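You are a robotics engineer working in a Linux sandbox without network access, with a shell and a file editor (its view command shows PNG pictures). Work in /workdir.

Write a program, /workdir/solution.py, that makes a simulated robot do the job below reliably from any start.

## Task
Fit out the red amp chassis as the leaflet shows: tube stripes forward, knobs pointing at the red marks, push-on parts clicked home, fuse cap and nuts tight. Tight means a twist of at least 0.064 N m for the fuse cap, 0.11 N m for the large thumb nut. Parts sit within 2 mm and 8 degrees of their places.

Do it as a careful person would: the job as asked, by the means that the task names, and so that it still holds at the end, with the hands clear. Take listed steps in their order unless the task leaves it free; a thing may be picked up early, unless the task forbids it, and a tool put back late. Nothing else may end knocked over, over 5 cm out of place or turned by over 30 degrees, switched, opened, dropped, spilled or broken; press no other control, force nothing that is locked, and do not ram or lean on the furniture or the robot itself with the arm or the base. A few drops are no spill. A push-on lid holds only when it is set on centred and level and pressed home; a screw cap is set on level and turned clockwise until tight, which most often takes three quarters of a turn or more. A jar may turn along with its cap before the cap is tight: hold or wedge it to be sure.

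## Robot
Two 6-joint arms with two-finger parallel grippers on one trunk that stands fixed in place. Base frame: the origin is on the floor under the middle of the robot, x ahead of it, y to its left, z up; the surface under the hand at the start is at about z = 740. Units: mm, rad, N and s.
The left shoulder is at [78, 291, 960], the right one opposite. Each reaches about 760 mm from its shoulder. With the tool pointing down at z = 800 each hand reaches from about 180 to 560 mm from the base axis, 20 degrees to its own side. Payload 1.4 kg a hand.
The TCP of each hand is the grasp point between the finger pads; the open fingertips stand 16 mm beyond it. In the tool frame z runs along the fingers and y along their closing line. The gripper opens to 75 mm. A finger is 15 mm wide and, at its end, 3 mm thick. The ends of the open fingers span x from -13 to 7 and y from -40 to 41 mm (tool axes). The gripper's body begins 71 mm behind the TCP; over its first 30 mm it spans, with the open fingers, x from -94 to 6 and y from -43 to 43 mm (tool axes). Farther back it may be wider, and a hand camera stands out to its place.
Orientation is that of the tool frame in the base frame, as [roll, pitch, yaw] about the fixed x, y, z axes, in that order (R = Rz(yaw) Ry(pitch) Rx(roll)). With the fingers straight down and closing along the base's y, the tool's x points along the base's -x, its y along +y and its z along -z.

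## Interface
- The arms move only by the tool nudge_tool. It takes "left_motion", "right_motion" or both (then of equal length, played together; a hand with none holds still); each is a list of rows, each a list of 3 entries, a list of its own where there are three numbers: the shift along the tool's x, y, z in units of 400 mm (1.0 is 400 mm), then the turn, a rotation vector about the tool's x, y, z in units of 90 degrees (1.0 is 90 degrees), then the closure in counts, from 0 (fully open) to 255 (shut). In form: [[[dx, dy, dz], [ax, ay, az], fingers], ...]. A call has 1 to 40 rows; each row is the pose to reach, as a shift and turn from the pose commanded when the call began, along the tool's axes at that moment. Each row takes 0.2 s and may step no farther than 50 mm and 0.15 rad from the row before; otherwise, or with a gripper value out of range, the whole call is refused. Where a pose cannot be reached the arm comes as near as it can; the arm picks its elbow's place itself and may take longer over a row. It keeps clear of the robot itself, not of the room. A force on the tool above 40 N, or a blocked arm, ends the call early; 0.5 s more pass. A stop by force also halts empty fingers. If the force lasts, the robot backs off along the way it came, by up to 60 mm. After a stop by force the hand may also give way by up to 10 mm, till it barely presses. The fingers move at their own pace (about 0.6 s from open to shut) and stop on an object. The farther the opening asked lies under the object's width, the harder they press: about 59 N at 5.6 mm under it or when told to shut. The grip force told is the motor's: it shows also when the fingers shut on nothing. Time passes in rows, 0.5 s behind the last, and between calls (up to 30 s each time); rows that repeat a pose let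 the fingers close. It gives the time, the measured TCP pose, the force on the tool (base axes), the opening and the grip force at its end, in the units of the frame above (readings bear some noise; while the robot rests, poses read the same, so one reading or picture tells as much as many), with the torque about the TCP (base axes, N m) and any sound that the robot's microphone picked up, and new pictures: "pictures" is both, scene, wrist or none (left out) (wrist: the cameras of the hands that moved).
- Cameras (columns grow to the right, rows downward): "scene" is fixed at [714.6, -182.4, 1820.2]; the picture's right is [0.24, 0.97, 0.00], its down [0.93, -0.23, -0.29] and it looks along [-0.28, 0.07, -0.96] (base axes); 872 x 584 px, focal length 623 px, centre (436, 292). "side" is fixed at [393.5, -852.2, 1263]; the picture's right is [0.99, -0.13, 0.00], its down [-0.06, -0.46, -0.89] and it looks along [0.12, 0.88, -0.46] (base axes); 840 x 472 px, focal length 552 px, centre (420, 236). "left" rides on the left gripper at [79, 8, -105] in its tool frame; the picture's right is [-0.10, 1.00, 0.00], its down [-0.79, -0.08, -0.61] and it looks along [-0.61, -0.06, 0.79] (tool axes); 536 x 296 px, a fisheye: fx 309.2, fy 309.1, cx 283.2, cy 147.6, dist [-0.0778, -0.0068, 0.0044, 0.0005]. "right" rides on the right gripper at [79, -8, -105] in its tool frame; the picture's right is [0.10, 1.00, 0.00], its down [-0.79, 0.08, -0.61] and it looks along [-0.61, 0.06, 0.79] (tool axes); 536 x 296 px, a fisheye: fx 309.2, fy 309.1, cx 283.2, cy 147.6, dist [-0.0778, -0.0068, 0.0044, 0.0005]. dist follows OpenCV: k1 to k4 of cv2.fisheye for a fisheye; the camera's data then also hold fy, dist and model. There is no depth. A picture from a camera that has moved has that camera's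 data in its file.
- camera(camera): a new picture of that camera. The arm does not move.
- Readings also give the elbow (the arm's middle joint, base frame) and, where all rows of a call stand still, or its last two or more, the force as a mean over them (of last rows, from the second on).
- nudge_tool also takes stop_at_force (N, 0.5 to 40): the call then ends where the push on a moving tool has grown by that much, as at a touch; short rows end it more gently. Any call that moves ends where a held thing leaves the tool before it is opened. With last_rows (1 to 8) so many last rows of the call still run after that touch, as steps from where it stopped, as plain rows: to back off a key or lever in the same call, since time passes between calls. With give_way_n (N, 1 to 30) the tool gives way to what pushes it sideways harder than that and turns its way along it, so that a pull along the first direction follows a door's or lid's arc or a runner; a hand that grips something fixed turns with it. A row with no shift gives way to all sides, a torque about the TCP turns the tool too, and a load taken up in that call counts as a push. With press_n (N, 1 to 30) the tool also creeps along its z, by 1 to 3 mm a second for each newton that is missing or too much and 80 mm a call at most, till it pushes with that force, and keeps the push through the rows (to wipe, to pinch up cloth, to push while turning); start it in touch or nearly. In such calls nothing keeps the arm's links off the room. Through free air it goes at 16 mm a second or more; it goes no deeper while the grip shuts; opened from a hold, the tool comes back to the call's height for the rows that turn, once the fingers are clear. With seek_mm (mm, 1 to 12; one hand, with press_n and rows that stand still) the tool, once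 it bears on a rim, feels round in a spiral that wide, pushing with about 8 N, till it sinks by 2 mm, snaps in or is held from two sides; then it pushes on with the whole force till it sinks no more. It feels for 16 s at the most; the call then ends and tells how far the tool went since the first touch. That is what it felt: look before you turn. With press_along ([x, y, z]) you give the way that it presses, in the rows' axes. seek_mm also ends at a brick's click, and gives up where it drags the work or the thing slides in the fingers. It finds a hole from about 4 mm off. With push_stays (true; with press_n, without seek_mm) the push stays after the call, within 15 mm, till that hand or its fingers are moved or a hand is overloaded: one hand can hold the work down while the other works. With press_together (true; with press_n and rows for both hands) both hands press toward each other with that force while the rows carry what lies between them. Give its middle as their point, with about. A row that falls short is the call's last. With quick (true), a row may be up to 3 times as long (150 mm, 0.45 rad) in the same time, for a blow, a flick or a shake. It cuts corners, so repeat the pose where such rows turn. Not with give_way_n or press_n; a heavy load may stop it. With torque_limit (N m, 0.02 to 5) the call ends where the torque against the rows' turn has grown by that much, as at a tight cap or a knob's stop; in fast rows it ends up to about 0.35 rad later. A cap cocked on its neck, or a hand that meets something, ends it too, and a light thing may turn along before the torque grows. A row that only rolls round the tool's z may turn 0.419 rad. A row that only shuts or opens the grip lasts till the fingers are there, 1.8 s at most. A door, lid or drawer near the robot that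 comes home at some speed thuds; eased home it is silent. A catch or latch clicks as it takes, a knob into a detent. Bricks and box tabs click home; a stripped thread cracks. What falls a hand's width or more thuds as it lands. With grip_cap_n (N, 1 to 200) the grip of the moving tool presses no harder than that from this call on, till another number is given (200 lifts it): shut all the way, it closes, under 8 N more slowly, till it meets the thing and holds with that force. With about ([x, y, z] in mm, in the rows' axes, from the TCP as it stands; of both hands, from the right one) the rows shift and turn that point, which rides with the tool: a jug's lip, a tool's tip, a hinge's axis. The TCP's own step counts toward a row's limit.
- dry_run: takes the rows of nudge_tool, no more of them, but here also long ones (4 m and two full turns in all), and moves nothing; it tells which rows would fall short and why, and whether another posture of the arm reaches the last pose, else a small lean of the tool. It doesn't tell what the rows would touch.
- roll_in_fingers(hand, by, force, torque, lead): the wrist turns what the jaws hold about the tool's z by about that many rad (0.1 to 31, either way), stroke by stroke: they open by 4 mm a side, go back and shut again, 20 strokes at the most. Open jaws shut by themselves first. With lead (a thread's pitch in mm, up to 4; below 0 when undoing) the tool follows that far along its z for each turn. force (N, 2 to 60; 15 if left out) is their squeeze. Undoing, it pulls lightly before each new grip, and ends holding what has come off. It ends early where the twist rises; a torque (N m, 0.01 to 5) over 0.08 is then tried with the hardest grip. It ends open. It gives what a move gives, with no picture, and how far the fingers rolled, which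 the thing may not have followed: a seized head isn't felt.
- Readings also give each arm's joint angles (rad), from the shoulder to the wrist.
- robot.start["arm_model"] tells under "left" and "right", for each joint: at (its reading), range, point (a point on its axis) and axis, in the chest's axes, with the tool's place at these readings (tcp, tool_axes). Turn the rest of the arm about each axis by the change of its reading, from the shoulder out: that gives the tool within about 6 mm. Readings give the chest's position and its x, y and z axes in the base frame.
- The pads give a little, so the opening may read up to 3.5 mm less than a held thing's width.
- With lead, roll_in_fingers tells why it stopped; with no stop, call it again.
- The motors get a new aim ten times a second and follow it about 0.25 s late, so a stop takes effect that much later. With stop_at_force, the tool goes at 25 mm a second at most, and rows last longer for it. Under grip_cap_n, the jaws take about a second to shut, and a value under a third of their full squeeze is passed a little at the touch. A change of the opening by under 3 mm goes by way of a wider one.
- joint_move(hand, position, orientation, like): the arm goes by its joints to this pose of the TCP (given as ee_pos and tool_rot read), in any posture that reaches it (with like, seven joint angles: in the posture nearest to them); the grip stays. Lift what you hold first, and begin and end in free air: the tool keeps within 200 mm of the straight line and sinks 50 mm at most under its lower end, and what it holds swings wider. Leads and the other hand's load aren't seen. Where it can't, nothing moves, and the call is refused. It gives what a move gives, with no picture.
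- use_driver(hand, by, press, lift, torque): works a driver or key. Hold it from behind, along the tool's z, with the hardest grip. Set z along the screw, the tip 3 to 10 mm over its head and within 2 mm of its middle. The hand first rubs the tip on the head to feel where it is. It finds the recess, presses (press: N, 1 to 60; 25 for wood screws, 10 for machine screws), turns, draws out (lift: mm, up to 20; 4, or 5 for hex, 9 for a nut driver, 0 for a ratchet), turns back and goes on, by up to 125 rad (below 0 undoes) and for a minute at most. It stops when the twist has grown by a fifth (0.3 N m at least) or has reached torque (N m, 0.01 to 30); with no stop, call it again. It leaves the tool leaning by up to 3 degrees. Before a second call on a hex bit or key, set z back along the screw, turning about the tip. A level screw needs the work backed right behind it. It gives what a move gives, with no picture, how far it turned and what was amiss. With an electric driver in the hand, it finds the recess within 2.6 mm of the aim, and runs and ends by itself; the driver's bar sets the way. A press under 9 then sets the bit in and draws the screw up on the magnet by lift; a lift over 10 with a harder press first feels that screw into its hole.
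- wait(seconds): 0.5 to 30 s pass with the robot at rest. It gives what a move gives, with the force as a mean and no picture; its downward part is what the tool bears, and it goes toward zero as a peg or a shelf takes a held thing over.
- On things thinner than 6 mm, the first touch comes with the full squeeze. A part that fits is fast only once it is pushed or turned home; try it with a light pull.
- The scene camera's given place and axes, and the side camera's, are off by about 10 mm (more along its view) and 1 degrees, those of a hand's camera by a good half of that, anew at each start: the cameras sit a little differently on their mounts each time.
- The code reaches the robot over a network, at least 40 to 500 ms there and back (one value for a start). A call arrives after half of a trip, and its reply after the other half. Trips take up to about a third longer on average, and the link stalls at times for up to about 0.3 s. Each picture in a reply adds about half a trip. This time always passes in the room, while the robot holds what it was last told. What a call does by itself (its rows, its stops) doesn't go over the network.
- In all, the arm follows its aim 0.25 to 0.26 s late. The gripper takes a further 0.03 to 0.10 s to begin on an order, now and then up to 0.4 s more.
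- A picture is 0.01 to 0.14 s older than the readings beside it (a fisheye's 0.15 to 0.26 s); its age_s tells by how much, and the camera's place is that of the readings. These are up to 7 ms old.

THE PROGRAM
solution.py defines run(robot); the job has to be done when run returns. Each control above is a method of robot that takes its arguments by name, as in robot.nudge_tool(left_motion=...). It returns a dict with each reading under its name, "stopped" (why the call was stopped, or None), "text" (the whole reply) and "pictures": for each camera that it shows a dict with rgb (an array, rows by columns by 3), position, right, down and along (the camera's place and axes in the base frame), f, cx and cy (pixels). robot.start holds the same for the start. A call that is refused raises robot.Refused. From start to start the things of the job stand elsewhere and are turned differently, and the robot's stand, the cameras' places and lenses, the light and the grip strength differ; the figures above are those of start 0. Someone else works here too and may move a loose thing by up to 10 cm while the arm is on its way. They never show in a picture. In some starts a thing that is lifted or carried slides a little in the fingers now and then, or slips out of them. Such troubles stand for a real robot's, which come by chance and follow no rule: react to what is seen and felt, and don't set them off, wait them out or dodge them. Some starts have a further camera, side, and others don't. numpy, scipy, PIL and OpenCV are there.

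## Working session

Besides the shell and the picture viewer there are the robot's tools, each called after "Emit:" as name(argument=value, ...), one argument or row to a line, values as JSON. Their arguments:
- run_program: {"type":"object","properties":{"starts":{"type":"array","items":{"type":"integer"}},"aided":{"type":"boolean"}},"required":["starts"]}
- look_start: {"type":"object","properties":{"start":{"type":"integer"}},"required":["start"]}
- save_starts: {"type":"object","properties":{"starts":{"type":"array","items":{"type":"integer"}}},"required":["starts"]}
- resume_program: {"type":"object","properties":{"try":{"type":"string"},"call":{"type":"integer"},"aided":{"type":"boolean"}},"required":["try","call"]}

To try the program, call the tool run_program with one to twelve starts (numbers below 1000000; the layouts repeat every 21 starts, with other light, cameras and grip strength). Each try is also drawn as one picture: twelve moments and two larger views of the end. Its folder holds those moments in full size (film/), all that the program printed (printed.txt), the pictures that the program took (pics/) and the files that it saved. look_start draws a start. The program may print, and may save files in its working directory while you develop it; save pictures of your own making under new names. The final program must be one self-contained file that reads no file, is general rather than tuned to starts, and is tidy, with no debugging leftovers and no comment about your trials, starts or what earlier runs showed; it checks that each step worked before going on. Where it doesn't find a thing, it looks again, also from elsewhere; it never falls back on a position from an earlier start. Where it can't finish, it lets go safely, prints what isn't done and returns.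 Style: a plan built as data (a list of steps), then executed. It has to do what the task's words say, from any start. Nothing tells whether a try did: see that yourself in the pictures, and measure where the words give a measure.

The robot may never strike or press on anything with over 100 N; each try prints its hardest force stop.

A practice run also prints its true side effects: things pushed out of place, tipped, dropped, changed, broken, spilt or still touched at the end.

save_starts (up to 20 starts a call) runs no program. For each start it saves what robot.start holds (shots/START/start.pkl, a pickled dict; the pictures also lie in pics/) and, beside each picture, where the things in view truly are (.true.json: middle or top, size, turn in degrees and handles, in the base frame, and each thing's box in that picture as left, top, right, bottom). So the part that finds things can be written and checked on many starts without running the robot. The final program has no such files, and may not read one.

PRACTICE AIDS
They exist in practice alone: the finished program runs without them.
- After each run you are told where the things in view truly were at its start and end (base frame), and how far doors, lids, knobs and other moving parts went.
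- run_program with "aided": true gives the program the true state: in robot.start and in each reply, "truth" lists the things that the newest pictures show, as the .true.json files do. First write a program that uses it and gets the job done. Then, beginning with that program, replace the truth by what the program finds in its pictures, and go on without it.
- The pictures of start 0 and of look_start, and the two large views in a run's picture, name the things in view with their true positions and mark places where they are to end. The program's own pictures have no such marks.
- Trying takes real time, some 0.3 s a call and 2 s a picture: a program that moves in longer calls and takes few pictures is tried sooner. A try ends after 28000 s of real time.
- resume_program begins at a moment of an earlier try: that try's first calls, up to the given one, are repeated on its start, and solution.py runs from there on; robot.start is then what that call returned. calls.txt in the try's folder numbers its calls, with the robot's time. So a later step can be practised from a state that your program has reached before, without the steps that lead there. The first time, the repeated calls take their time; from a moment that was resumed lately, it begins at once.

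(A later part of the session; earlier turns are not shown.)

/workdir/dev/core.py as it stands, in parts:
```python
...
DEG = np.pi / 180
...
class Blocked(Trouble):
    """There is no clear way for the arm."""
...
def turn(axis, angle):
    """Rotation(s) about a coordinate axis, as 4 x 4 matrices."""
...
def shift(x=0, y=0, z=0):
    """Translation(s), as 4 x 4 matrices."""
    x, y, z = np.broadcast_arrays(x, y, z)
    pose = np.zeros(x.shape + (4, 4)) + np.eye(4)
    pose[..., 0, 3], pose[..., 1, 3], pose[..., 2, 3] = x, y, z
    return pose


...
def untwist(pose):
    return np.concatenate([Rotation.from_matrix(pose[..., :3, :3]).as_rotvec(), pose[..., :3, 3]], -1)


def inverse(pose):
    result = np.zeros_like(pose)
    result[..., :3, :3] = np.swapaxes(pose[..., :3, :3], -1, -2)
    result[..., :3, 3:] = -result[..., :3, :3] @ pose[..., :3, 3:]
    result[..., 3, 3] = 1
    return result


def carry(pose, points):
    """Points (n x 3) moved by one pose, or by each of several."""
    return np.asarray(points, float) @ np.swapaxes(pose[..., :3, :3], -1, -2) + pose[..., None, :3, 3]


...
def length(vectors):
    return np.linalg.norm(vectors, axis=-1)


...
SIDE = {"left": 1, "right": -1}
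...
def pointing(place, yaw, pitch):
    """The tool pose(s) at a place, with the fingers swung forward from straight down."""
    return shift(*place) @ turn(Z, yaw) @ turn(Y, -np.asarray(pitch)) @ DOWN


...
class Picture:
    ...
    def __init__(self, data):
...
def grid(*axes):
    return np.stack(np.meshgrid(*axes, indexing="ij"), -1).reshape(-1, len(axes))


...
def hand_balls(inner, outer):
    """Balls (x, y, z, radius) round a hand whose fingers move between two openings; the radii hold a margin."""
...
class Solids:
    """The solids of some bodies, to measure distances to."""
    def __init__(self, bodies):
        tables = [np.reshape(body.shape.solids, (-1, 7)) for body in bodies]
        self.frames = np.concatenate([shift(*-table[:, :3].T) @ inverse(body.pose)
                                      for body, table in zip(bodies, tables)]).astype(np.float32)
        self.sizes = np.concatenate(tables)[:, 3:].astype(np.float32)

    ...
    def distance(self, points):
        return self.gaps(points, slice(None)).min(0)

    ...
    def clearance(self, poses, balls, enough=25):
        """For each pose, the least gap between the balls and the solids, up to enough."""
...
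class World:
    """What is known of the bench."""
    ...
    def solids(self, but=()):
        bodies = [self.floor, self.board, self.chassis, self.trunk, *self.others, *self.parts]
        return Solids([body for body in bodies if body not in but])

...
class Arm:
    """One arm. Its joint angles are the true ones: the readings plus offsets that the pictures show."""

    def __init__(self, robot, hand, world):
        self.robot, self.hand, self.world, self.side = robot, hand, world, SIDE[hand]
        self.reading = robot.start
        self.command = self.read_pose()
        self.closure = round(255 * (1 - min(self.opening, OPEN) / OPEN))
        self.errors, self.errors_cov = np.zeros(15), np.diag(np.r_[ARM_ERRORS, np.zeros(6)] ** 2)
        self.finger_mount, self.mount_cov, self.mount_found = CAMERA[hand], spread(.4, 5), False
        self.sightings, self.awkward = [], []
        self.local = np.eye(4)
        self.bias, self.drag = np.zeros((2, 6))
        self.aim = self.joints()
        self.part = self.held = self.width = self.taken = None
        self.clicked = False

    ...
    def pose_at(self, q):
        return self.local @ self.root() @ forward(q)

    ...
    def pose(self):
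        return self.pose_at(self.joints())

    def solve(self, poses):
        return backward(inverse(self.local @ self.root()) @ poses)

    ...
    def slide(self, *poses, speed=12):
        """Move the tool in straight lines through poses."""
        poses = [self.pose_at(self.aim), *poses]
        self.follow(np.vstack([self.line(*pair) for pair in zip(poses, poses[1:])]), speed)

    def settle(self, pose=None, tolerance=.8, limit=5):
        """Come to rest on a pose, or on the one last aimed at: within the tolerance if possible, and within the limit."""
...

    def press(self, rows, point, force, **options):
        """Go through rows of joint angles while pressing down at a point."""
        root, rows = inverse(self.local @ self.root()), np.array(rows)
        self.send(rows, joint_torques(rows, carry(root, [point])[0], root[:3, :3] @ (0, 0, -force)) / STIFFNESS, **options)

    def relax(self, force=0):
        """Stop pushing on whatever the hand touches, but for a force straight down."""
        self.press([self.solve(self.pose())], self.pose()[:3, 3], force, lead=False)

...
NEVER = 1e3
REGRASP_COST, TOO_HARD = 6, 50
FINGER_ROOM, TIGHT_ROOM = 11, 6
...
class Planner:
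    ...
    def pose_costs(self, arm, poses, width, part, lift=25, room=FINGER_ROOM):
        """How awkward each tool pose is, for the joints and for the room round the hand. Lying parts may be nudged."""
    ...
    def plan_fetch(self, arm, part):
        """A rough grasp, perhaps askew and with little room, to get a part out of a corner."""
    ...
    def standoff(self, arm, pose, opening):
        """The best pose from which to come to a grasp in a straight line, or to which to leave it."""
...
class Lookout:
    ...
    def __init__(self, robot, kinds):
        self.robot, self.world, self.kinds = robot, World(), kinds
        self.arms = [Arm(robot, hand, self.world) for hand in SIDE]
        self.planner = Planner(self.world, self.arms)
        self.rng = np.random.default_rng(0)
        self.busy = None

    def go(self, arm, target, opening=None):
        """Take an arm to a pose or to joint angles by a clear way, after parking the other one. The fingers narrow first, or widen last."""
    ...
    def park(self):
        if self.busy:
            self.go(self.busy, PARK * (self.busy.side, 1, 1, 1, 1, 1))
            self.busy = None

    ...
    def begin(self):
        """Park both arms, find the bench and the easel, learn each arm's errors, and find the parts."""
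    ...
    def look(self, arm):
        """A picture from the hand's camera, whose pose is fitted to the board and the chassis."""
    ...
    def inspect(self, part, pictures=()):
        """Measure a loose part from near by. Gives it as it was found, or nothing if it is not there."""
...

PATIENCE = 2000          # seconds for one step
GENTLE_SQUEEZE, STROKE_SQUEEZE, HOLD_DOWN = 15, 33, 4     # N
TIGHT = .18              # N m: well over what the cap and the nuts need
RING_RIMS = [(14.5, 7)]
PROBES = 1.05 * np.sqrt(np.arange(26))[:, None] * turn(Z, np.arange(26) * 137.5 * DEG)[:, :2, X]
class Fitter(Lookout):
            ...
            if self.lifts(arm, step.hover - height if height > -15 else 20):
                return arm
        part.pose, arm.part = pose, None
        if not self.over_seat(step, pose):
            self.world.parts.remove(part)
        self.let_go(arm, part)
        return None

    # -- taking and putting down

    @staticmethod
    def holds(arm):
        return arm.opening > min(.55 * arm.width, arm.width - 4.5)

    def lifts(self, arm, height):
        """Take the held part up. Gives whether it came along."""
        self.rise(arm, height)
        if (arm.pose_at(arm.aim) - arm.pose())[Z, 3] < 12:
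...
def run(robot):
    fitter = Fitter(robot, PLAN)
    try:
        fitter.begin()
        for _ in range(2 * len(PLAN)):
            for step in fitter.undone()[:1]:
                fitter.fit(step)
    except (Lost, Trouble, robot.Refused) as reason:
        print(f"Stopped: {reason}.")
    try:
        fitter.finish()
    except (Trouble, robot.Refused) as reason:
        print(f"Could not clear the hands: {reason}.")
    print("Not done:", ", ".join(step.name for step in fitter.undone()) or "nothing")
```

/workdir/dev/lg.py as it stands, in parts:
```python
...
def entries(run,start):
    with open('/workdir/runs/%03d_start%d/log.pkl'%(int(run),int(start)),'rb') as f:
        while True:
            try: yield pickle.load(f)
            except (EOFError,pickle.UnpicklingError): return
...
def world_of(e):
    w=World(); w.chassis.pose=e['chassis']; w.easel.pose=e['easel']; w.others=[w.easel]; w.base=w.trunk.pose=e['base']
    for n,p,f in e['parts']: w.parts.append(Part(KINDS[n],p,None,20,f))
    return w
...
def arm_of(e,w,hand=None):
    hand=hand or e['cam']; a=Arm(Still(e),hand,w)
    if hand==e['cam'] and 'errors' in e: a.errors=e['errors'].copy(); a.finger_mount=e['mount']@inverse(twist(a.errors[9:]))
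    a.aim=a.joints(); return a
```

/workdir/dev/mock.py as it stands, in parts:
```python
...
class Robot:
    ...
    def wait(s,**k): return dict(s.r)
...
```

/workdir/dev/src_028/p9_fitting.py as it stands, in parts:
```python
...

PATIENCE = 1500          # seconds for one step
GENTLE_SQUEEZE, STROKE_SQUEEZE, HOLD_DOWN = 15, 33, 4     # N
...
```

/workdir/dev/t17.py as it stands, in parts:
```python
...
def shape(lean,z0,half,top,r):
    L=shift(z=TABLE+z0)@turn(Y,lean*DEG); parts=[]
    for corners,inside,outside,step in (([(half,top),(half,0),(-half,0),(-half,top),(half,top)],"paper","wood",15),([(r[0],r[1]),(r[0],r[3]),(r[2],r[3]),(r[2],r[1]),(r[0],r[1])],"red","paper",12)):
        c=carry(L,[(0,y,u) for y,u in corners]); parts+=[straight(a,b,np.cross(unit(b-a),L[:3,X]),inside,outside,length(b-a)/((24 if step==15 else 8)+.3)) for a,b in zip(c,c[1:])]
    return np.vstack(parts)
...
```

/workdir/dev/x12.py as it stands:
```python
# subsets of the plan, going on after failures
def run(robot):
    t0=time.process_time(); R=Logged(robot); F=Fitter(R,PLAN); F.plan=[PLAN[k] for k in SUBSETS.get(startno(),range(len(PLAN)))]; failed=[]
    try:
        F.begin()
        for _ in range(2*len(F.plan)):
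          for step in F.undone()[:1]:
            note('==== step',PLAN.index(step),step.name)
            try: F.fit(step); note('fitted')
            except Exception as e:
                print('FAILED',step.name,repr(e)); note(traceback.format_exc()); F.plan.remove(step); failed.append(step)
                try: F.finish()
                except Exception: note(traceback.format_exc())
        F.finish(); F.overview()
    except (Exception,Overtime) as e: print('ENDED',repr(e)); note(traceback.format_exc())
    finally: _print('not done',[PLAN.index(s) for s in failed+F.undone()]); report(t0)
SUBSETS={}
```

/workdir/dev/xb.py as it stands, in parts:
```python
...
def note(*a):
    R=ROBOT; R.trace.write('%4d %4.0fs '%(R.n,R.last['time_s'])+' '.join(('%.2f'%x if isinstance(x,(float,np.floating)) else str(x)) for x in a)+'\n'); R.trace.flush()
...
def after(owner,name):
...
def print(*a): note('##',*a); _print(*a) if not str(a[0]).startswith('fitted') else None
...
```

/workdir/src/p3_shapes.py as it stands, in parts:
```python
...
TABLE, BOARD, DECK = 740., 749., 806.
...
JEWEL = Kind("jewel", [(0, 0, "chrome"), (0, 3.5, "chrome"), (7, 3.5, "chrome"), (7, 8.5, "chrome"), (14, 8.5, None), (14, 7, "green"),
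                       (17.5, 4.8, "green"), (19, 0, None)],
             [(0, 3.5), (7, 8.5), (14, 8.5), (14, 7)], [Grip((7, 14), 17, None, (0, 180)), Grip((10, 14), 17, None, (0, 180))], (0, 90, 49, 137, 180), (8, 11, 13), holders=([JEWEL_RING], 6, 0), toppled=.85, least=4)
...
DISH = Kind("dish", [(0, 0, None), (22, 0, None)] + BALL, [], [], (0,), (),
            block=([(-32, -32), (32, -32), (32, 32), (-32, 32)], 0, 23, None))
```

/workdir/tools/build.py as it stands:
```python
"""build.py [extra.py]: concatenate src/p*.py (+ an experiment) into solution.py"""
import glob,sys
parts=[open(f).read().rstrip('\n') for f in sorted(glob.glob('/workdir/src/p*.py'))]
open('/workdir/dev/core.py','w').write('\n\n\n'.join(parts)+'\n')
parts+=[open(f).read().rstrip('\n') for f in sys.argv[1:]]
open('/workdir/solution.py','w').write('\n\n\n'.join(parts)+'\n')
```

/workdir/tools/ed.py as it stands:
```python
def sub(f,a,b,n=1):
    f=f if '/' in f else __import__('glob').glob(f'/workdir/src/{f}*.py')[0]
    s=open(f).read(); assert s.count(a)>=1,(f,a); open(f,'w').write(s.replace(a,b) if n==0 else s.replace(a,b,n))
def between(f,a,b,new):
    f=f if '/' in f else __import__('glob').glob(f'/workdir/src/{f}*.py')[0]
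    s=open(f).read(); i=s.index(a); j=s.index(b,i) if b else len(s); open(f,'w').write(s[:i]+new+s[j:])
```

```bash
cd /workdir && cp -r src dev/src_029 && cat > /tmp/e.py <<'E'
from ed import *
sub('p5','''    def __init__(self, robot, hand, world):
        self.robot, self.hand, self.world, self.side = robot, hand, world, SIDE[hand]
        self.reading = robot.start
''','''    def __init__(self, robot, hand, world, reading):
        self.robot, self.hand, self.world, self.side = robot, hand, world, SIDE[hand]
        self.reading = reading
''')
sub('p5','''    def press(self, rows, point, force, **options):
        """Go through rows of joint angles while pressing down at a point."""''','''    def press(self, rows, point, force, way=(0, 0, -1), **options):
        """Go through rows of joint angles while pressing at a point, as a rule downward."""''')
sub('p5','root[:3, :3] @ (0, 0, -force))','root[:3, :3] @ way * force)')
sub('p8','''        self.robot, self.world, self.kinds = robot, World(), kinds
        self.arms = [Arm(robot, hand, self.world) for hand in SIDE]
        self.planner = Planner(self.world, self.arms)
        self.rng = np.random.default_rng(0)
        self.busy = None
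''','''        self.robot, self.kinds, self.rng = robot, kinds, np.random.default_rng(0)
        self.forget(robot.start)

    def forget(self, reading):
        """Start afresh, knowing nothing but a reading of the arms."""
        self.world, self.busy = World(), None
        self.arms = [Arm(self.robot, hand, self.world, reading) for hand in SIDE]
        self.planner = Planner(self.world, self.arms)
''')
sub('p9','PATIENCE = 2000 ','PATIENCE = 1500 ')
sub('p9','''RING_RIMS =''','''SHOVE, HARDEST_SHOVE = 28, 30     # mm and N, to slide the chassis aside
RING_RIMS =''')
sub('p9','''    # -- taking and putting down
''','''    # -- making room

    def cornered(self, arm, part):
        """Whether a part is behind the corner of the chassis on an arm's side, too near to it to be taken."""
        x, y, _ = carry(inverse(self.world.chassis.pose), [part.middle])[0]
        return 95 < x < 150 and 135 < y * arm.side < 190 and self.planner.plan_fetch(arm, part).cost > TOO_HARD / 2.5

    def make_room(self):
        """If the chassis is in the way of taking a part, slide it aside and survey the bench anew."""
        for arm, part in product(self.arms, self.world.parts):
            with suppress(Blocked):
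                if part.shape is not DISH and self.cornered(arm, part):
                    part = self.inspect(part)
                    if part and part.score > part.shape.least and self.cornered(arm, part):
                        break
        else:
            return
        try:
            self.shove(arm)
        except Trouble as trouble:
            print(f"sliding the chassis aside: {trouble}")
        self.park()
        self.forget(self.robot.wait(seconds=.5))
        self.begin()

    def shove(self, arm):
        """Push on the side of the chassis with the shut fingertips, no harder than it takes to slide."""
        chassis, balls, tip = self.world.chassis.pose, hand_balls(0, 0), shift(z=16)
        x, yaw, pitch, roll = grid(range(-70, 31, 10), range(-120, 121, 15), range(-30, 41, 10), range(-30, 31, 15)).T
        touches = chassis @ pointing((x, 175 * arm.side, DECK - 14), yaw * DEG, pitch * DEG) @ turn(X, roll * DEG) @ inverse(tip)
        way = -arm.side * chassis[:3, Y]
        costs = self.planner.pose_costs(arm, shift(*-10 * way) @ touches, 0, None, room=0) + np.abs(x) / 15
        costs += 20 - self.world.solids().clearance(touches, balls[balls[:, Z] < -20], 20)
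        if costs.min() > 20:
            raise Blocked("there is no room for the hand")
        touch = touches[costs.argmin()]
        beside = shift(*-10 * way) @ touch
        clear = self.planner.standoff(arm, beside, 0)
        self.go(arm, clear, .1)
        self.look(arm)
        arm.slide(beside)
        arm.settle(beside)
        depth, force = -4, 0
        while depth <= SHOVE and force <= HARDEST_SHOVE:
            hand = shift(*depth * way) @ touch
            arm.press([arm.solve(hand)] * 2, (hand @ tip)[:3, 3], force, way=way)
            if (hand - arm.pose())[:3, 3] @ way < 3:
                depth += 4
            else:
                force += 2
        arm.relax()
        arm.slide(beside, clear)

    # -- taking and putting down
''')
E
PYTHONPATH=tools python3 /tmp/e.py; grep -n "^import\|^from" src/p1*.py; grep -n "^def grid" -A4 src/p1*.py;  grep -n "^def pointing" -A4 src/p1*.py; grep -n "^class .*Trouble\|^class Lost\|^STIFFNESS" src/*.py
```

```text
7:import copy
8:import re
9:from collections import Counter
10:from contextlib import suppress
11:from dataclasses import dataclass, field
13:import cv2
14:import numpy as np
15:from scipy.ndimage import gaussian_filter
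16:from scipy.optimize import least_squares
17:from scipy.spatial.transform import Rotation
201:def pointing(place, yaw, pitch):
202-    """The tool pose(s) at a place, with the fingers swung forward from straight down."""
203-    return shift(*place) @ turn(Z, yaw) @ turn(Y, -np.asarray(pitch)) @ DOWN
src/p1_geometry.py:23:class Trouble(Exception):
src/p1_geometry.py:27:class Lost(Exception):
src/p1_geometry.py:31:class Blocked(Trouble):
src/p1_geometry.py:35:class Astray(Trouble):
src/p1_geometry.py:39:class Tight(Trouble):
src/p1_geometry.py:146:STIFFNESS = np.array([80, 80, 80, 10, 10, 10]) * 1000.
```

```bash
cd /workdir && cat > /tmp/e.py <<'E'
from ed import *
between('p9','''    def cornered(self, arm, part):''','''    def shove(self, arm):''','''    def cornered(self, arm, part):
        """Whether a part is behind the corner of the chassis on an arm's side, too near to it to be taken."""
        if not part or part.shape is DISH:
            return False
        x, y, _ = carry(inverse(self.world.chassis.pose), [part.middle])[0]
        return 95 < x < 150 and 135 < y * arm.side < 190 and self.planner.plan_fetch(arm, part).cost > CORNERED

    def make_room(self):
        """If the chassis is in the way of taking a part, slide it aside and survey the bench anew."""
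        for arm in self.arms:
            suspects = [part for part in self.world.parts if self.cornered(arm, part)]
            try:
                if not any(self.cornered(arm, self.inspect(part)) for part in suspects):
                    continue
                self.shove(arm)
            except Trouble as trouble:
                print(f"sliding the chassis aside: {trouble}")
            self.park()
            self.forget(self.robot.wait(seconds=.5))
            return self.begin()

''')
sub('p6','REGRASP_COST, TOO_HARD = 6, 50','REGRASP_COST, CORNERED, TOO_HARD = 6, 18, 50')
sub('p9','self.go(arm, clear, .1)','self.go(arm, clear, 1)')
sub('p9','''        fitter.begin()
''','''        fitter.begin()
        fitter.make_room()
''')
E
PYTHONPATH=tools python3 /tmp/e.py; grep -n "def shove" src/p9*.py
sed -i 's/        F.begin()$/        F.begin(); F.make_room()/' dev/x12.py
sed -i 's/a=Arm(Still(e),hand,w)/a=Arm(Still(e),hand,w,Still(e).start)/' dev/lg.py
cat > dev/s1.py <<'E'
SUBSETS={n:[11] for n in range(330,700)}; CAP_S=560
@after(Arm,'press')
def _(r,arm,rows,point,force,**k):
    if 'way' in k: note('   shove',force,'tip',(arm.pose()@shift(z=16))[:3,3],'aim',point,'turned %.1f'%(length(untwist(inverse(arm.pose())@arm.pose_at(arm.aim))[:3])/DEG),'F',arm.reading[arm.hand+'_ft_force'])
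E
python3 tools/build.py dev/xb.py dev/x12.py dev/s1.py
cat > dev/j11.py <<'E'
from lg import *
import time
for run,s in (29,344),(29,335):
    e=None
    for x in entries(run,s):
        if 'parts' in x and len(x['parts'])>10 and x['cam']=='right': e=x; break
    w=world_of(e); a=arm_of(e,w); P=Planner(w,[a]); part=next(p for p in w.parts if p.shape is JEWEL)
    print(s,part.middle,'fetch',P.plan_fetch(a,part).cost)
    chassis,balls,tip=w.chassis.pose,hand_balls(0,0),shift(z=16); arm=a
    x, yaw, pitch, roll = grid(range(-70, 31, 10), range(-120, 121, 15), range(-30, 41, 10), range(-30, 31, 15)).T
    touches = chassis @ pointing((x, 175 * arm.side, DECK - 14), yaw * DEG, pitch * DEG) @ turn(X, roll * DEG) @ inverse(tip)
    way = -arm.side * chassis[:3, Y]
    c1 = P.pose_costs(arm, shift(*-10 * way) @ touches, 0, None, room=0); c2=20 - w.solids().clearance(touches, balls[balls[:, Z] < -20], 20)
    c=c1+c2+np.abs(x)/15
    for k in np.argsort(c)[:6]:
        pts=carry(touches[k],balls[:,:3]); g=Solids([w.chassis]).distance(pts)-balls[:,3]
        print('  ',x[k],yaw[k],pitch[k],roll[k],'%.1f %.1f'%(c1[k],c2[k]),a.solve(touches[k])/DEG,'z',touches[k][:3,Z],'first',balls[g.argmin()],'%.1f'%g.min(),pts[g.argmin()])
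E
cd dev; (timeout 200 python3 mock.py 8 "[11]" > /tmp/a.txt 2>&1 & python3 j11.py; wait); cat /tmp/a.txt | tail; grep -n "shove\|##\|Trace\|sorted" /tmp/m_start8/trace.txt | cut -c1-170
```

```text
130:    def shove(self, arm):
344 [ 125.7 -165.2  749.5] fetch 62.612006596216006
   0 30 40 -30 0.0 0.0 [  1.1  52.   79.6  28.8 -44.9 -31.3] z [ 0.2  0.7 -0.7] first [-7.   2.9 16.   0.6] 0.0 [   2.7 -170.5  797.6]
   0 15 30 -30 0.0 0.0 [  2.8  50.   81.3  26.5 -35.4 -12.7] z [ 0.3  0.6 -0.7] first [-7.   2.9 16.   0.6] 0.6 [   4.6 -171.   796.8]
   0 15 40 -30 0.0 0.0 [  2.1  44.5  95.7   7.5 -37.6 -12.3] z [ 0.4  0.6 -0.7] first [-7.   2.9 16.   0.6] 0.8 [   3.7 -171.3  797.6]
   -10 30 30 -30 0.0 0.0 [  2.6  56.4  68.   44.6 -40.  -31.1] z [ 0.1  0.6 -0.8] first [-7.   2.9 16.   0.6] -0.4 [  -6.5 -170.   796.8]
   -10 30 40 -30 0.0 0.0 [  1.1  49.9  83.6  26.9 -44.9 -31.3] z [ 0.2  0.7 -0.7] first [-7.   2.9 16.   0.6] 0.0 [  -7.3 -170.5  797.6]
   10 15 40 -30 0.0 0.0 [  2.1  46.3  92.3   9.1 -37.7 -12.3] z [ 0.4  0.6 -0.7] first [-7.   2.9 16.   0.6] 0.8 [  13.7 -171.3  797.6]
335 [ 145.7 -172.   749.5] fetch 5.218746152134932
   0 -60 -10 -30 0.0 0.0 [ 10.5  30.9 119.9   4.  -18.4  76.9] z [ 0.4  0.4 -0.9] first [ 6.   2.9 16.   0.6] -1.8 [  -0.3 -169.2  794.5]
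   0 30 30 -30 0.0 0.0 [ 10.2  39.5 100.   24.2 -38.4 -22.6] z [ 0.1  0.6 -0.8] first [-7.   2.9 16.   0.6] -0.4 [   3.8 -170.5  796.8]
   0 15 20 -30 0.0 0.0 [ 11.2  39.3  99.1  24.8 -31.6  -4.7] z [ 0.2  0.6 -0.8] first [-7.   2.9 16.   0.6] 0.4 [   5.6 -171.3  795.8]
   0 15 40 -30 0.0 0.0 [ 10.6  30.3 123.1 -10.2 -33.3  -4.5] z [ 0.4  0.6 -0.7] first [-7.   2.9 16.   0.6] 0.8 [   4.  -171.7  797.6]
   0 15 30 -30 0.0 0.0 [ 10.9  33.7 111.8   7.8 -32.4  -4.7] z [ 0.3  0.6 -0.7] first [-7.   2.9 16.   0.6] 0.6 [   4.9 -171.5  796.8]
   0 0 20 -30 0.0 0.0 [ 11.9  34.  109.5  11.8 -25.8  11.9] z [ 0.3  0.5 -0.8] first [ 6.   2.9 16.   0.6] 1.9 [  -5.7 -172.8  791.3]
not done []
cpu 76 s, 89 pictures, 226 calls, 473 s, 347 MB
39:  78  169s sorted; missing ['dish'] power tube[  50.  -235.   793.9] t0 y0 50; power tube[ 101.  -339.   791.5] t0 y-71 50; rectifier[   5.  -361.   772.6] t78 y-110 5
44:  85  183s   pic 41 right make_room/shove moved 0.0deg 0.0mm hand [ 0.  0. -0.] chassis [1.  0.2] -0.0
45:  86  186s    slid shove [ 1.9 -1.   3.9]
46:  87  189s    settled shove 0.0deg [-0.  0. -0.]
47:  88  190s    shove 0 tip [   0.8 -177.7  793.3] aim [   0.9 -178.8  792. ] turned 0.2 F [-0.2, 0.6, -0.1]
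48:  89  191s    shove 0 tip [   0.9 -173.8  793.4] aim [   0.9 -174.8  792. ] turned 0.2 F [-0.2, 0.6, -0.1]
49:  90  192s    shove 0 tip [   0.8 -169.7  793.4] aim [   0.9 -170.8  792. ] turned 0.2 F [-0.2, 0.6, -0.1]
50:  91  193s    shove 0 tip [   0.8 -165.7  793.4] aim [   0.9 -166.8  792. ] turned 0.2 F [-0.2, 0.6, -0.1]
51:  92  194s    shove 0 tip [   0.8 -161.7  793.5] aim [   0.9 -162.8  792. ] turned 0.2 F [-0.2, 0.6, -0.1]
52:  93  195s    shove 0 tip [   0.7 -157.8  793.3] aim [   0.9 -158.8  792. ] turned 0.2 F [-0.2, 0.6, -0.1]
53:  94  196s    shove 0 tip [   0.5 -153.7  792.7] aim [   0.9 -154.8  792. ] turned 0.1 F [-0.2, 0.6, -0.1]
54:  95  197s    shove 0 tip [   0.2 -149.7  791.9] aim [   0.9 -150.8  792. ] turned 0.1 F [-0.2, 0.6, -0.1]
55:  96  199s    shove 0 tip [   0.  -145.8  790.9] aim [   0.9 -146.8  792. ] turned 0.2 F [-0.2, 0.6, -0.1]
56:  98  202s    slid shove [-1.4  1.1 -3.8]
78: 177  366s sorted; missing ['dish'] power tube[  50.  -235.   793.9] t0 y0 50; power tube[ 101.  -339.   791.5] t0 y-71 50; rectifier[   5.  -361.   772.6] t78 y-110 5
```

```bash
cd /workdir && sed -i 's/175 \* arm.side, DECK - 14)/175 * arm.side, DECK - 22)/' src/p9*.py && python3 tools/build.py dev/xb.py dev/x12.py dev/s1.py
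```

```text
(no output)
```

Emit:
run_program(
  starts=[428,449],
  aided=true,
)

```text
start 428: the program ran to its end; ended at 498 s after 258 calls; force stops 0; side effects: none; picture: runs/030_start428/film.png
truly, at the start (base frame, mm): amp chassis middle [560.0, -5.0, 841.0], turned -90.0 degrees; ceramic fuse middle [535.0, -240.0, 765.0], turned -90.0 degrees; tube guard middle [393.0, -5.0, 766.0], turned -90.0 degrees; small preamp tube middle [621.0, 235.0, 777.0], turned -111.0 degrees; tube shield middle [560.0, 227.0, 782.0], turned -90.0 degrees; small preamp tube middle [587.0, 341.0, 777.0], turned -43.0 degrees; tube shield middle [468.0, 331.0, 782.0], turned -70.0 degrees; black power tube middle [610.0, -240.0, 794.0], turned -90.0 degrees; black power tube middle [661.0, -344.0, 792.0], turned -161.0 degrees; brown rectifier tube middle [565.0, -367.0, 766.0], turned 160.0 degrees; pointer knob middle [366.0, 215.0, 759.0], turned -47.0 degrees; pointer knob middle [509.0, 262.0, 759.0], turned 68.0 degrees; pointer knob middle [420.0, 372.0, 751.0], turned 156.0 degrees; green pilot jewel middle [686.0, -171.0, 749.0], turned 133.0 degrees; fuse cap middle [425.0, -276.0, 760.0], turned 61.0 degrees; large thumb nut middle [360.0, -169.0, 754.0], turned -159.0 degrees
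truly, at the end (base frame, mm): amp chassis middle [560.0, -4.0, 841.0], turned -90.0 degrees; ceramic fuse middle [535.0, -239.0, 765.0], turned -90.0 degrees; tube guard middle [393.0, -4.0, 766.0], turned -90.0 degrees; small preamp tube middle [621.0, 236.0, 777.0], turned -111.0 degrees; tube shield middle [560.0, 228.0, 782.0], turned -90.0 degrees; small preamp tube middle [587.0, 342.0, 777.0], turned -43.0 degrees; tube shield middle [468.0, 332.0, 782.0], turned -70.0 degrees; black power tube middle [610.0, -239.0, 794.0], turned -90.0 degrees; black power tube middle [661.0, -343.0, 792.0], turned -161.0 degrees; brown rectifier tube middle [565.0, -366.0, 766.0], turned 160.0 degrees; pointer knob middle [366.0, 215.0, 759.0], turned -47.0 degrees; pointer knob middle [509.0, 262.0, 759.0], turned 68.0 degrees; pointer knob middle [420.0, 372.0, 751.0], turned 156.0 degrees; green pilot jewel middle [492.0, -79.0, 817.0], turned 77.0 degrees; fuse cap middle [425.0, -275.0, 760.0], turned 61.0 degrees; large thumb nut middle [360.0, -168.0, 754.0], turned -159.0 degrees
sliding the chassis aside: stopped in row 2 (right hand): the arm was blocked (hand on something outside); the commanded pose is now the measured one
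pilot jewel: no way to take the jewel
pilot jewel: no way to take the jewel
pilot jewel: no way to take the jewel
pilot jewel: it is no longer where it was
not done []
cpu 65 s, 85 pictures, 258 calls, 498 s, 435 MB

start 449: the program ran to its end; ended at 561 s after 293 calls; force stops 0; side effects: amp jewel is still touched; picture: runs/030_start449/film.png
truly, at the start (base frame, mm): amp chassis middle [560.0, -5.0, 841.0], turned -90.0 degrees; ceramic fuse middle [535.0, -240.0, 765.0], turned -90.0 degrees; tube guard middle [393.0, -5.0, 766.0], turned -90.0 degrees; small preamp tube middle [621.0, 235.0, 777.0], turned -111.0 degrees; tube shield middle [560.0, 227.0, 782.0], turned -90.0 degrees; small preamp tube middle [587.0, 341.0, 777.0], turned -43.0 degrees; tube shield middle [468.0, 331.0, 782.0], turned -70.0 degrees; black power tube middle [610.0, -240.0, 794.0], turned -90.0 degrees; black power tube middle [661.0, -344.0, 792.0], turned -161.0 degrees; brown rectifier tube middle [565.0, -367.0, 766.0], turned 160.0 degrees; pointer knob middle [366.0, 215.0, 759.0], turned -47.0 degrees; pointer knob middle [509.0, 262.0, 759.0], turned 68.0 degrees; pointer knob middle [420.0, 372.0, 751.0], turned 156.0 degrees; green pilot jewel middle [686.0, -171.0, 749.0], turned 133.0 degrees; fuse cap middle [425.0, -276.0, 760.0], turned 61.0 degrees; large thumb nut middle [360.0, -169.0, 754.0], turned -159.0 degrees
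truly, at the end (base frame, mm): amp chassis middle [560.0, -4.0, 841.0], turned -90.0 degrees; ceramic fuse middle [535.0, -239.0, 765.0], turned -90.0 degrees; tube guard middle [393.0, -4.0, 766.0], turned -90.0 degrees; small preamp tube middle [621.0, 236.0, 777.0], turned -111.0 degrees; tube shield middle [560.0, 228.0, 782.0], turned -90.0 degrees; small preamp tube middle [587.0, 342.0, 777.0], turned -43.0 degrees; tube shield middle [468.0, 332.0, 782.0], turned -70.0 degrees; black power tube middle [610.0, -239.0, 794.0], turned -90.0 degrees; black power tube middle [661.0, -343.0, 792.0], turned -161.0 degrees; brown rectifier tube middle [565.0, -366.0, 766.0], turned 160.0 degrees; pointer knob middle [366.0, 215.0, 759.0], turned -47.0 degrees; pointer knob middle [509.0, 263.0, 759.0], turned 68.0 degrees; pointer knob middle [420.0, 372.0, 751.0], turned 156.0 degrees; green pilot jewel middle [386.0, -451.0, 749.0], turned 12.0 degrees; fuse cap middle [425.0, -275.0, 760.0], turned 61.0 degrees; large thumb nut middle [360.0, -168.0, 754.0], turned -159.0 degrees
sliding the chassis aside: stopped in row 2 (right hand): the arm was blocked (hand on something outside); the commanded pose is now the measured one
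pilot jewel: no way to take the jewel
pilot jewel: it did not come up in the fingers
pilot jewel: no way to take the jewel
pilot jewel: no way to take the jewel
pilot jewel: it is no longer where it was
pilot jewel: it did not come up in the fingers
pilot jewel: it did not come up in the fingers
pilot jewel: no way to take the jewel
pilot jewel: no way to take the jewel
pilot jewel: no way to take the jewel
pilot jewel: it is no longer where it was
pilot jewel: no way to take the jewel
pilot jewel: no way to take the jewel
ENDED Overtime()
not done [11]
cpu 72 s, 106 pictures, 293 calls, 561 s, 437 MB
```

```bash
cd /workdir; for s in 428 449; do echo == $s; awk '/sorted/,0' runs/030_start$s/trace.txt | grep -v "  pic\|near " | cut -c1-150 | head -70; grep "pic.*chassis" runs/030_start$s/trace.txt | tail -1; done
```

```text
== 428
  60  108s sorted; missing [] guard[-166.8   -0.3  766.5] t0 y0 448; rectifier[   5.  -362.   765.7] t78 y71 198; dish[  96.2 -415.9  770.2] t0 y179 1
  64  136s     refined make_room jewel[ 125.9 -166.   749.5] t0 y-69 | true-est [ 0.1  0.  -0.5] t0 y-137
  64  136s inspected jewel[ 126.6 -164.6  749.5] t0 y-25 -> jewel[ 125.9 -166.   749.5] t0 y-69 | true-est [ 0.1  0.  -0.5] t0 y-137 score 19
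  68  143s    slid shove [ 3.6 -0.9  1.2]
  71  150s    settled shove 0.2deg [ 0.6 -0.4  0.3]
  72  151s    shove 0 tip [ -10.4 -178.8  783.9] aim [ -10.  -179.1  784. ] turned 0.2 F [1.3, -0.3, -1.4]
  73  152s    shove 0 tip [  -9.6 -175.2  784.2] aim [ -10.  -175.1  784. ] turned 0.3 F [1.5, 0.0, 0.1]
  74  153s    shove 0 tip [  -9.1 -173.4  783.8] aim [ -10.  -171.1  784. ] turned 0.4 F [0.4, -1.5, -0.5]
  75  154s    shove 0 tip [  -8.9 -173.   783.4] aim [ -10.  -167.1  784. ] turned 0.8 F [2.1, -1.9, 0.7]
  76  155s    press 2 origin  z 793.8 lag 0.8 T 0.020 open 0.2 grip 38 rows 2
  76  155s    shove 2 tip [  -9.1 -172.2  783.1] aim [ -10.  -167.1  784. ] turned 1.0 F [-6.5, -3.4, 0.7]
  77  156s    press 4 origin  z 794.3 lag 0.8 T 0.000 open 0.2 grip 39 rows 2
  77  156s    shove 4 tip [  -8.8 -171.4  783.5] aim [ -10.  -167.1  784. ] turned 1.0 F [-3.2, -5.0, -0.2]
  78  157s    press 6 origin  z 794.8 lag 0.7 T -0.110 open 0.2 grip 39 rows 2
  78  157s    shove 6 tip [  -8.8 -170.8  784. ] aim [ -10.  -167.1  784. ] turned 0.9 F [4.0, -6.8, -2.2]
  79  158s    press 8 origin  z 794.9 lag 0.4 T -0.030 open 0.2 grip 39 rows 2
  79  158s    shove 8 tip [  -8.8 -169.6  784.1] aim [ -10.  -167.1  784. ] turned 0.7 F [-1.4, -8.4, -1.0]
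  80  159s    press 8 origin  z 794.9 lag 0.7 T 0.060 open 0.2 grip 38 rows 2
  80  159s    shove 8 tip [  -7.5 -169.   784.1] aim [ -10.  -163.1  784. ] turned 1.0 F [5.5, -10.9, -1.7]
  81  160s    press 10 origin  z 794.1 lag 0.9 T -0.050 open 0.2 grip 38 rows 2
  81  160s    shove 10 tip [  -7.5 -168.   783.4] aim [ -10.  -163.1  784. ] turned 1.0 F [-6.5, -11.1, -0.1]
  82  161s    press 12 origin  z 794.6 lag 0.9 T -0.070 open 0.2 grip 39 rows 2
  82  161s    shove 12 tip [  -7.5 -167.1  783.9] aim [ -10.  -163.1  784. ] turned 1.0 F [1.1, -12.9, 0.5]
  83  162s    press 14 origin  z 795.1 lag 0.7 T -0.090 open 0.2 grip 38 rows 2
  83  162s    shove 14 tip [  -7.6 -166.3  784.5] aim [ -10.  -163.1  784. ] turned 0.8 F [-1.4, -15.5, -0.9]
  84  163s    press 16 origin  z 794.6 lag 0.7 T -0.110 open 0.2 grip 38 rows 2
  84  163s    shove 16 tip [  -7.3 -165.5  783.9] aim [ -10.  -163.1  784. ] turned 0.8 F [2.3, -16.1, -0.7]
  85  164s    press 16 origin  z 794.6 lag 1.0 T -0.100 open 0.2 grip 38 rows 2
  85  164s    shove 16 tip [  -7.2 -165.   784. ] aim [ -10.  -159.1  784. ] turned 1.0 F [1.8, -18.2, -0.7]
  86  165s    press 18 origin  z 795.2 lag 0.8 T -0.040 open 0.2 grip 39 rows 2
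  86  165s    shove 18 tip [  -7.  -163.7  784.6] aim [ -10.  -159.1  784. ] turned 0.9 F [1.3, -18.7, -2.0]
  87  166s    press 20 origin  z 794.5 lag 0.9 T -0.180 open 0.2 grip 38 rows 2
  87  166s    shove 20 tip [  -6.1 -162.6  784. ] aim [ -10.  -159.1  784. ] turned 1.0 F [-4.9, -19.8, -0.3]
  88  167s    press 22 origin  z 795.2 lag 1.0 T -0.150 open 0.2 grip 38 rows 2
  88  167s    shove 22 tip [  -5.6 -161.8  784.6] aim [ -10.  -159.1  784. ] turned 1.2 F [1.3, -22.6, -0.3]
  89  168s    press 22 origin  z 795.2 lag 1.1 T -0.130 open 0.2 grip 38 rows 2
  89  168s    shove 22 tip [  -5.8 -161.6  784.6] aim [ -10.  -155.1  784. ] turned 1.2 F [-1.1, -23.2, -0.6]
  90  169s    press 24 origin  z 796.0 lag 1.0 T -0.140 open 0.2 grip 38 rows 2
  90  169s    shove 24 tip [  -5.4 -160.6  785.4] aim [ -10.  -155.1  784. ] turned 1.2 F [1.4, -24.8, -1.3]
  91  170s    press 26 origin  z 796.7 lag 1.0 T -0.160 open 0.2 grip 39 rows 2
  91  170s    shove 26 tip [  -5.4 -159.4  786.2] aim [ -10.  -155.1  784. ] turned 1.1 F [-2.4, -26.6, 0.6]
  92  171s    !! make_room/shove/press [] stopped in row 2 (right hand): the arm was blocked (hand on something outside); the commanded pose is now th
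  92  171s ## sliding the chassis aside: stopped in row 2 (right hand): the arm was blocked (hand on something outside); the commanded pose is now the
 155  280s sorted; missing [] guard[-166.8   -0.3  766.5] t0 y0 416; rectifier[   4.7 -362.   766.1] t76 y71 186; power tube[ 102.  -338.   791.5] t0 
 155  280s ==== step 11 pilot jewel
 159  303s     refined find jewel[ 125.5 -166.4  749.8] t0 y-1 | true-est [ 0.5  0.4 -0.8] t0 y-137
 159  303s inspected jewel[ 126.  -166.   749.5] t0 y-18 -> jewel[ 125.5 -166.4  749.8] t0 y-1 | true-est [ 0.5  0.4 -0.8] t0 y-137 score 32
 159  303s ## pilot jewel: no way to take the jewel
 163  309s     refined find jewel[ 125.8 -166.6  749.5] t0 y-13 | true-est [ 0.2  0.6 -0.5] t0 y-137
 163  309s inspected jewel[ 125.5 -166.4  749.8] t0 y-1 -> jewel[ 125.8 -166.6  749.5] t0 y-13 | true-est [ 0.2  0.6 -0.5] t0 y-137 score 32
 163  309s ## pilot jewel: no way to take the jewel
 167  315s     refined find jewel[ 125.8 -166.5  749.6] t0 y-39 | true-est [ 0.2  0.5 -0.6] t0 y-137
 167  315s inspected jewel[ 125.8 -166.6  749.5] t0 y-13 -> jewel[ 125.8 -166.5  749.6] t0 y-39 | true-est [ 0.2  0.5 -0.6] t0 y-137 score 32
 167  315s ## pilot jewel: no way to take the jewel
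 171  321s     refined find jewel[ 125.8 -166.7  749.7] t0 y-0 | true-est [ 0.2  0.7 -0.7] t0 y-137
 171  321s inspected jewel[ 125.8 -166.5  749.6] t0 y-39 -> jewel[ 125.8 -166.7  749.7] t0 y-0 | true-est [ 0.2  0.7 -0.7] t0 y-137 score 32
 171  321s plan pick right cost 38.9 final False width 20 FETCH grasp at [-4.5 -6.1 22.8] pick pitch 40
 174  333s    settled pick 0.4deg [-0.2 -0.7 -1.2]
 175  333s ## pilot jewel: it is no longer where it was
 180  340s     refined find jewel[ 125.9 -166.9  749.6] t0 y22 | true-est [ 0.1  0.9 -0.6] t0 y-137
 180  340s inspected jewel[ 125.8 -166.7  749.7] t0 y-0 -> jewel[ 125.9 -166.9  749.6] t0 y22 | true-est [ 0.1  0.9 -0.6] t0 y-137 score 32
 180  340s plan pick right cost 49.3 final False width 20 FETCH grasp at [-6.6 -4.  22.7] pick pitch 40
 183  351s    settled pick 0.2deg [ 0.3 -0.   0.7]
 184  351s     refined fit jewel[ 130.  -165.8  751.6] t0 y22 | true-est [-4.  -0.2 -2.6] t0 y-137
 185  353s    slid pick [-4.5 -1.  -5.6]
 188  360s    settled pick 0.1deg [-1.4  0.3  0.7]
 189  361s    shut 45 N open 16.8
 190  362s plan carry right cost 11.0 final False width 19 tool pitch 27 to [-175. -450.  740.] t0
 192  373s    settled hover 0.2deg [0.7 0.1 1.9]
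 193  373s    held jewel[-175.6 -450.2  772.4] t0 y-0 | true-est [ 0.6  1.2 -3.4] t32 y-154 open 16.8
 251  483s   pic 83 right fit/insert moved 0.3deg 1.1mm hand [ 0.3 -0.3  0.2] chassis [0.  0.3] -0.1
== 449
  63  114s sorted; missing [] guard[-166.     0.5  766.5] t0 y-0 377; rectifier[   4.7 -362.   766.1] t78 y70 240; dish[  95.8 -415.5  770.2] t0 y92 1
  67  140s     refined make_room jewel[ 126.2 -165.   749.4] t0 y-23 | true-est [-0.2 -1.  -0.4] t0 y-137
  67  140s inspected jewel[ 125.6 -166.1  749.5] t0 y-6 -> jewel[ 126.2 -165.   749.4] t0 y-23 | true-est [-0.2 -1.  -0.4] t0 y-137 score 14
  71  147s    slid shove [ 3.7 -0.1  1.8]
  73  152s    settled shove 0.2deg [0.2 0.4 0.1]
  74  153s    shove 0 tip [  -9.8 -179.4  783.7] aim [  -9.9 -179.2  784. ] turned 0.2 F [2.2, -0.6, -0.8]
  75  154s    shove 0 tip [ -10.  -175.7  784. ] aim [  -9.9 -175.2  784. ] turned 0.2 F [-2.1, -0.1, 1.5]
  76  155s    shove 0 tip [  -9.8 -174.3  784.2] aim [  -9.9 -171.2  784. ] turned 0.4 F [0.6, -1.0, -0.5]
  77  156s    shove 0 tip [  -9.2 -173.9  784.1] aim [  -9.9 -167.2  784. ] turned 1.0 F [5.3, -1.5, -0.8]
  78  157s    press 2 origin  z 794.5 lag 0.5 T -0.020 open 0.0 grip 37 rows 2
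  78  157s    shove 2 tip [  -9.1 -173.1  783.7] aim [  -9.9 -167.2  784. ] turned 0.8 F [1.6, -3.5, 0.2]
  79  158s    press 4 origin  z 794.8 lag 0.5 T -0.010 open 0.0 grip 37 rows 2
  79  158s    shove 4 tip [  -9.5 -172.1  784.1] aim [  -9.9 -167.2  784. ] turned 0.7 F [-1.0, -4.9, -0.8]
  80  159s    press 6 origin  z 794.8 lag 0.7 T -0.030 open 0.0 grip 37 rows 2
  80  159s    shove 6 tip [  -9.4 -171.3  784.1] aim [  -9.9 -167.2  784. ] turned 0.8 F [0.8, -7.9, 0.0]
  81  160s    press 8 origin  z 795.1 lag 0.5 T -0.060 open 0.0 grip 37 rows 2
  81  160s    shove 8 tip [  -9.7 -170.3  784.4] aim [  -9.9 -167.2  784. ] turned 0.6 F [-1.6, -7.8, -1.3]
  82  161s    press 8 origin  z 795.2 lag 0.8 T 0.040 open 0.0 grip 37 rows 2
  82  161s    shove 8 tip [  -9.1 -169.7  784.5] aim [  -9.9 -163.2  784. ] turned 1.0 F [5.1, -10.9, -1.3]
  83  162s    press 10 origin  z 795.3 lag 0.8 T -0.050 open 0.0 grip 38 rows 2
  83  162s    shove 10 tip [  -9.6 -168.9  784.6] aim [  -9.9 -163.2  784. ] turned 0.9 F [-1.6, -11.4, -0.6]
  84  164s    press 12 origin  z 795.2 lag 0.7 T -0.020 open 0.0 grip 38 rows 2
  84  164s    shove 12 tip [  -9.4 -167.7  784.6] aim [  -9.9 -163.2  784. ] turned 0.8 F [0.0, -14.8, 1.6]
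  85  165s    press 14 origin  z 795.7 lag 0.7 T -0.090 open 0.0 grip 37 rows 2
  85  165s    shove 14 tip [  -9.4 -167.2  785. ] aim [  -9.9 -163.2  784. ] turned 0.8 F [-1.0, -14.7, -0.7]
  86  166s    press 16 origin  z 795.7 lag 0.7 T -0.120 open 0.0 grip 37 rows 2
  86  166s    shove 16 tip [  -9.7 -166.2  785.1] aim [  -9.9 -163.2  784. ] turned 0.8 F [1.6, -16.7, 0.6]
  87  167s    press 16 origin  z 795.3 lag 0.8 T 0.020 open 0.0 grip 37 rows 2
  87  167s    shove 16 tip [  -9.6 -165.5  784.7] aim [  -9.9 -159.2  784. ] turned 0.9 F [-0.8, -18.7, 0.7]
  88  168s    press 18 origin  z 795.8 lag 0.8 T -0.130 open 0.0 grip 37 rows 2
  88  168s    shove 18 tip [  -9.4 -164.5  785.2] aim [  -9.9 -159.2  784. ] turned 1.0 F [-1.2, -19.0, -0.5]
  89  169s    press 20 origin  z 796.0 lag 0.9 T -0.140 open 0.0 grip 37 rows 2
  89  169s    shove 20 tip [  -9.4 -163.6  785.4] aim [  -9.9 -159.2  784. ] turned 1.0 F [0.1, -22.1, 0.9]
  90  170s    press 22 origin  z 796.1 lag 0.8 T -0.150 open 0.0 grip 37 rows 2
  90  170s    shove 22 tip [  -9.4 -162.7  785.5] aim [  -9.9 -159.2  784. ] turned 1.0 F [-2.7, -22.3, 0.1]
  91  171s    press 24 origin  z 796.3 lag 0.7 T -0.140 open 0.0 grip 38 rows 2
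  91  171s    shove 24 tip [  -9.3 -161.9  785.7] aim [  -9.9 -159.2  784. ] turned 1.0 F [1.1, -25.2, 0.3]
  92  172s    press 24 origin  z 796.1 lag 0.7 T -0.110 open 0.0 grip 37 rows 2
  92  172s    shove 24 tip [  -9.3 -161.5  785.6] aim [  -9.9 -155.2  784. ] turned 1.0 F [-3.2, -26.1, 0.0]
  93  173s    press 26 origin  z 796.7 lag 0.7 T -0.100 open 0.0 grip 37 rows 2
  93  173s    shove 26 tip [  -9.2 -160.2  786.2] aim [  -9.9 -155.2  784. ] turned 1.0 F [-1.5, -27.5, -0.7]
  94  174s    !! make_room/shove/press [] stopped in row 2 (right hand): the arm was blocked (hand on something outside); the commanded pose is now th
  94  174s ## sliding the chassis aside: stopped in row 2 (right hand): the arm was blocked (hand on something outside); the commanded pose is now the
 159  292s sorted; missing [] guard[-166.     0.5  766.5] t0 y0 438; rectifier[   4.8 -362.   765.9] t74 y72 195; dish[  94.5 -416.1  770.2] t0 y3 140
 159  292s ==== step 11 pilot jewel
 163  316s     refined find jewel[ 127.  -164.7  749.3] t0 y29 | true-est [-1.  -1.3 -0.3] t0 y-137
 163  316s inspected jewel[ 125.6 -166.   749.5] t0 y4 -> jewel[ 127.  -164.7  749.3] t0 y29 | true-est [-1.  -1.3 -0.3] t0 y-137 score 25
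 163  316s ## pilot jewel: no way to take the jewel
 167  323s     refined find jewel[ 126.3 -167.1  749.9] t0 y-28 | true-est [-0.3  1.1 -0.9] t0 y-137
 167  323s inspected jewel[ 127.  -164.7  749.3] t0 y29 -> jewel[ 126.3 -167.1  749.9] t0 y-28 | true-est [-0.3  1.1 -0.9] t0 y-137 score 25
 167  323s plan pick right cost 33.5 final False width 20 FETCH grasp at [-1.3 -7.3 22.9] pick pitch 39
 172  340s    settled pick 0.3deg [ 0.9 -0.2  2.4]
 173  340s     refined fit jewel[ 129.6 -165.1  752.3] t0 y-29 | true-est [-3.6 -0.9 -3.3] t0 y-137
 174  341s    slid pick [1.2 0.6 0. ]
 177  349s    settled pick 0.2deg [ 1.  -0.  -3.1]
 178  350s    shut 45 N open 0.2
 180  352s    slid let_go [ 2.3 -0.5  0. ]
 180  352s ## pilot jewel: it did not come up in the fingers
 188  369s     refined find jewel[ 159.  -133.3  748.1] t90 y-154 | true-est [-1.   2.3  0.9] t90 y-144
 188  369s inspected jewel[ 129.6 -165.1  752.3] t0 y-29 -> jewel[ 159.  -133.3  748.1] t90 y-154 | true-est [-1.   2.3  0.9] t90 y-144 score 13
 188  369s ## pilot jewel: no way to take the jewel
 194  379s     refined find jewel[ 156.7 -139.2  749.4] t135 y6 | true-est [ 1.3  8.2 -0.4] t90 y-144
 194  379s inspected jewel[ 159.  -133.3  748.1] t90 y-154 -> jewel[ 156.7 -139.2  749.4] t135 y6 | true-est [ 1.3  8.2 -0.4] t90 y-144 score 13
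 194  379s ## pilot jewel: no way to take the jewel
 198  384s     refined find jewel[ 149.9 -139.   749.1] t0 y5 | true-est [ 8.1  8.  -0.1] t90 y-144
 198  384s inspected jewel[ 156.7 -139.2  749.4] t135 y6 -> jewel[ 149.9 -139.   749.1] t0 y5 | true-est [ 8.1  8.  -0.1] t90 y-144 score 15
 198  384s plan pick right cost 37.3 final False width 20 FETCH grasp at [-6.3 -6.5 21.5] pick pitch 50
 203  400s    settled pick 0.3deg [-0.5  0.8 -1.3]
 204  400s ## pilot jewel: it is no longer where it was
 209  410s     refined find jewel[ 150.  -139.1  749.1] t0 y34 | true-est [ 8.   8.1 -0.1] t90 y-144
 289  554s   pic 105 right fit/hover moved 0.3deg 1.3mm hand [ 0.9 -1.  -0. ] chassis [0.2 0.3] -0.0
```

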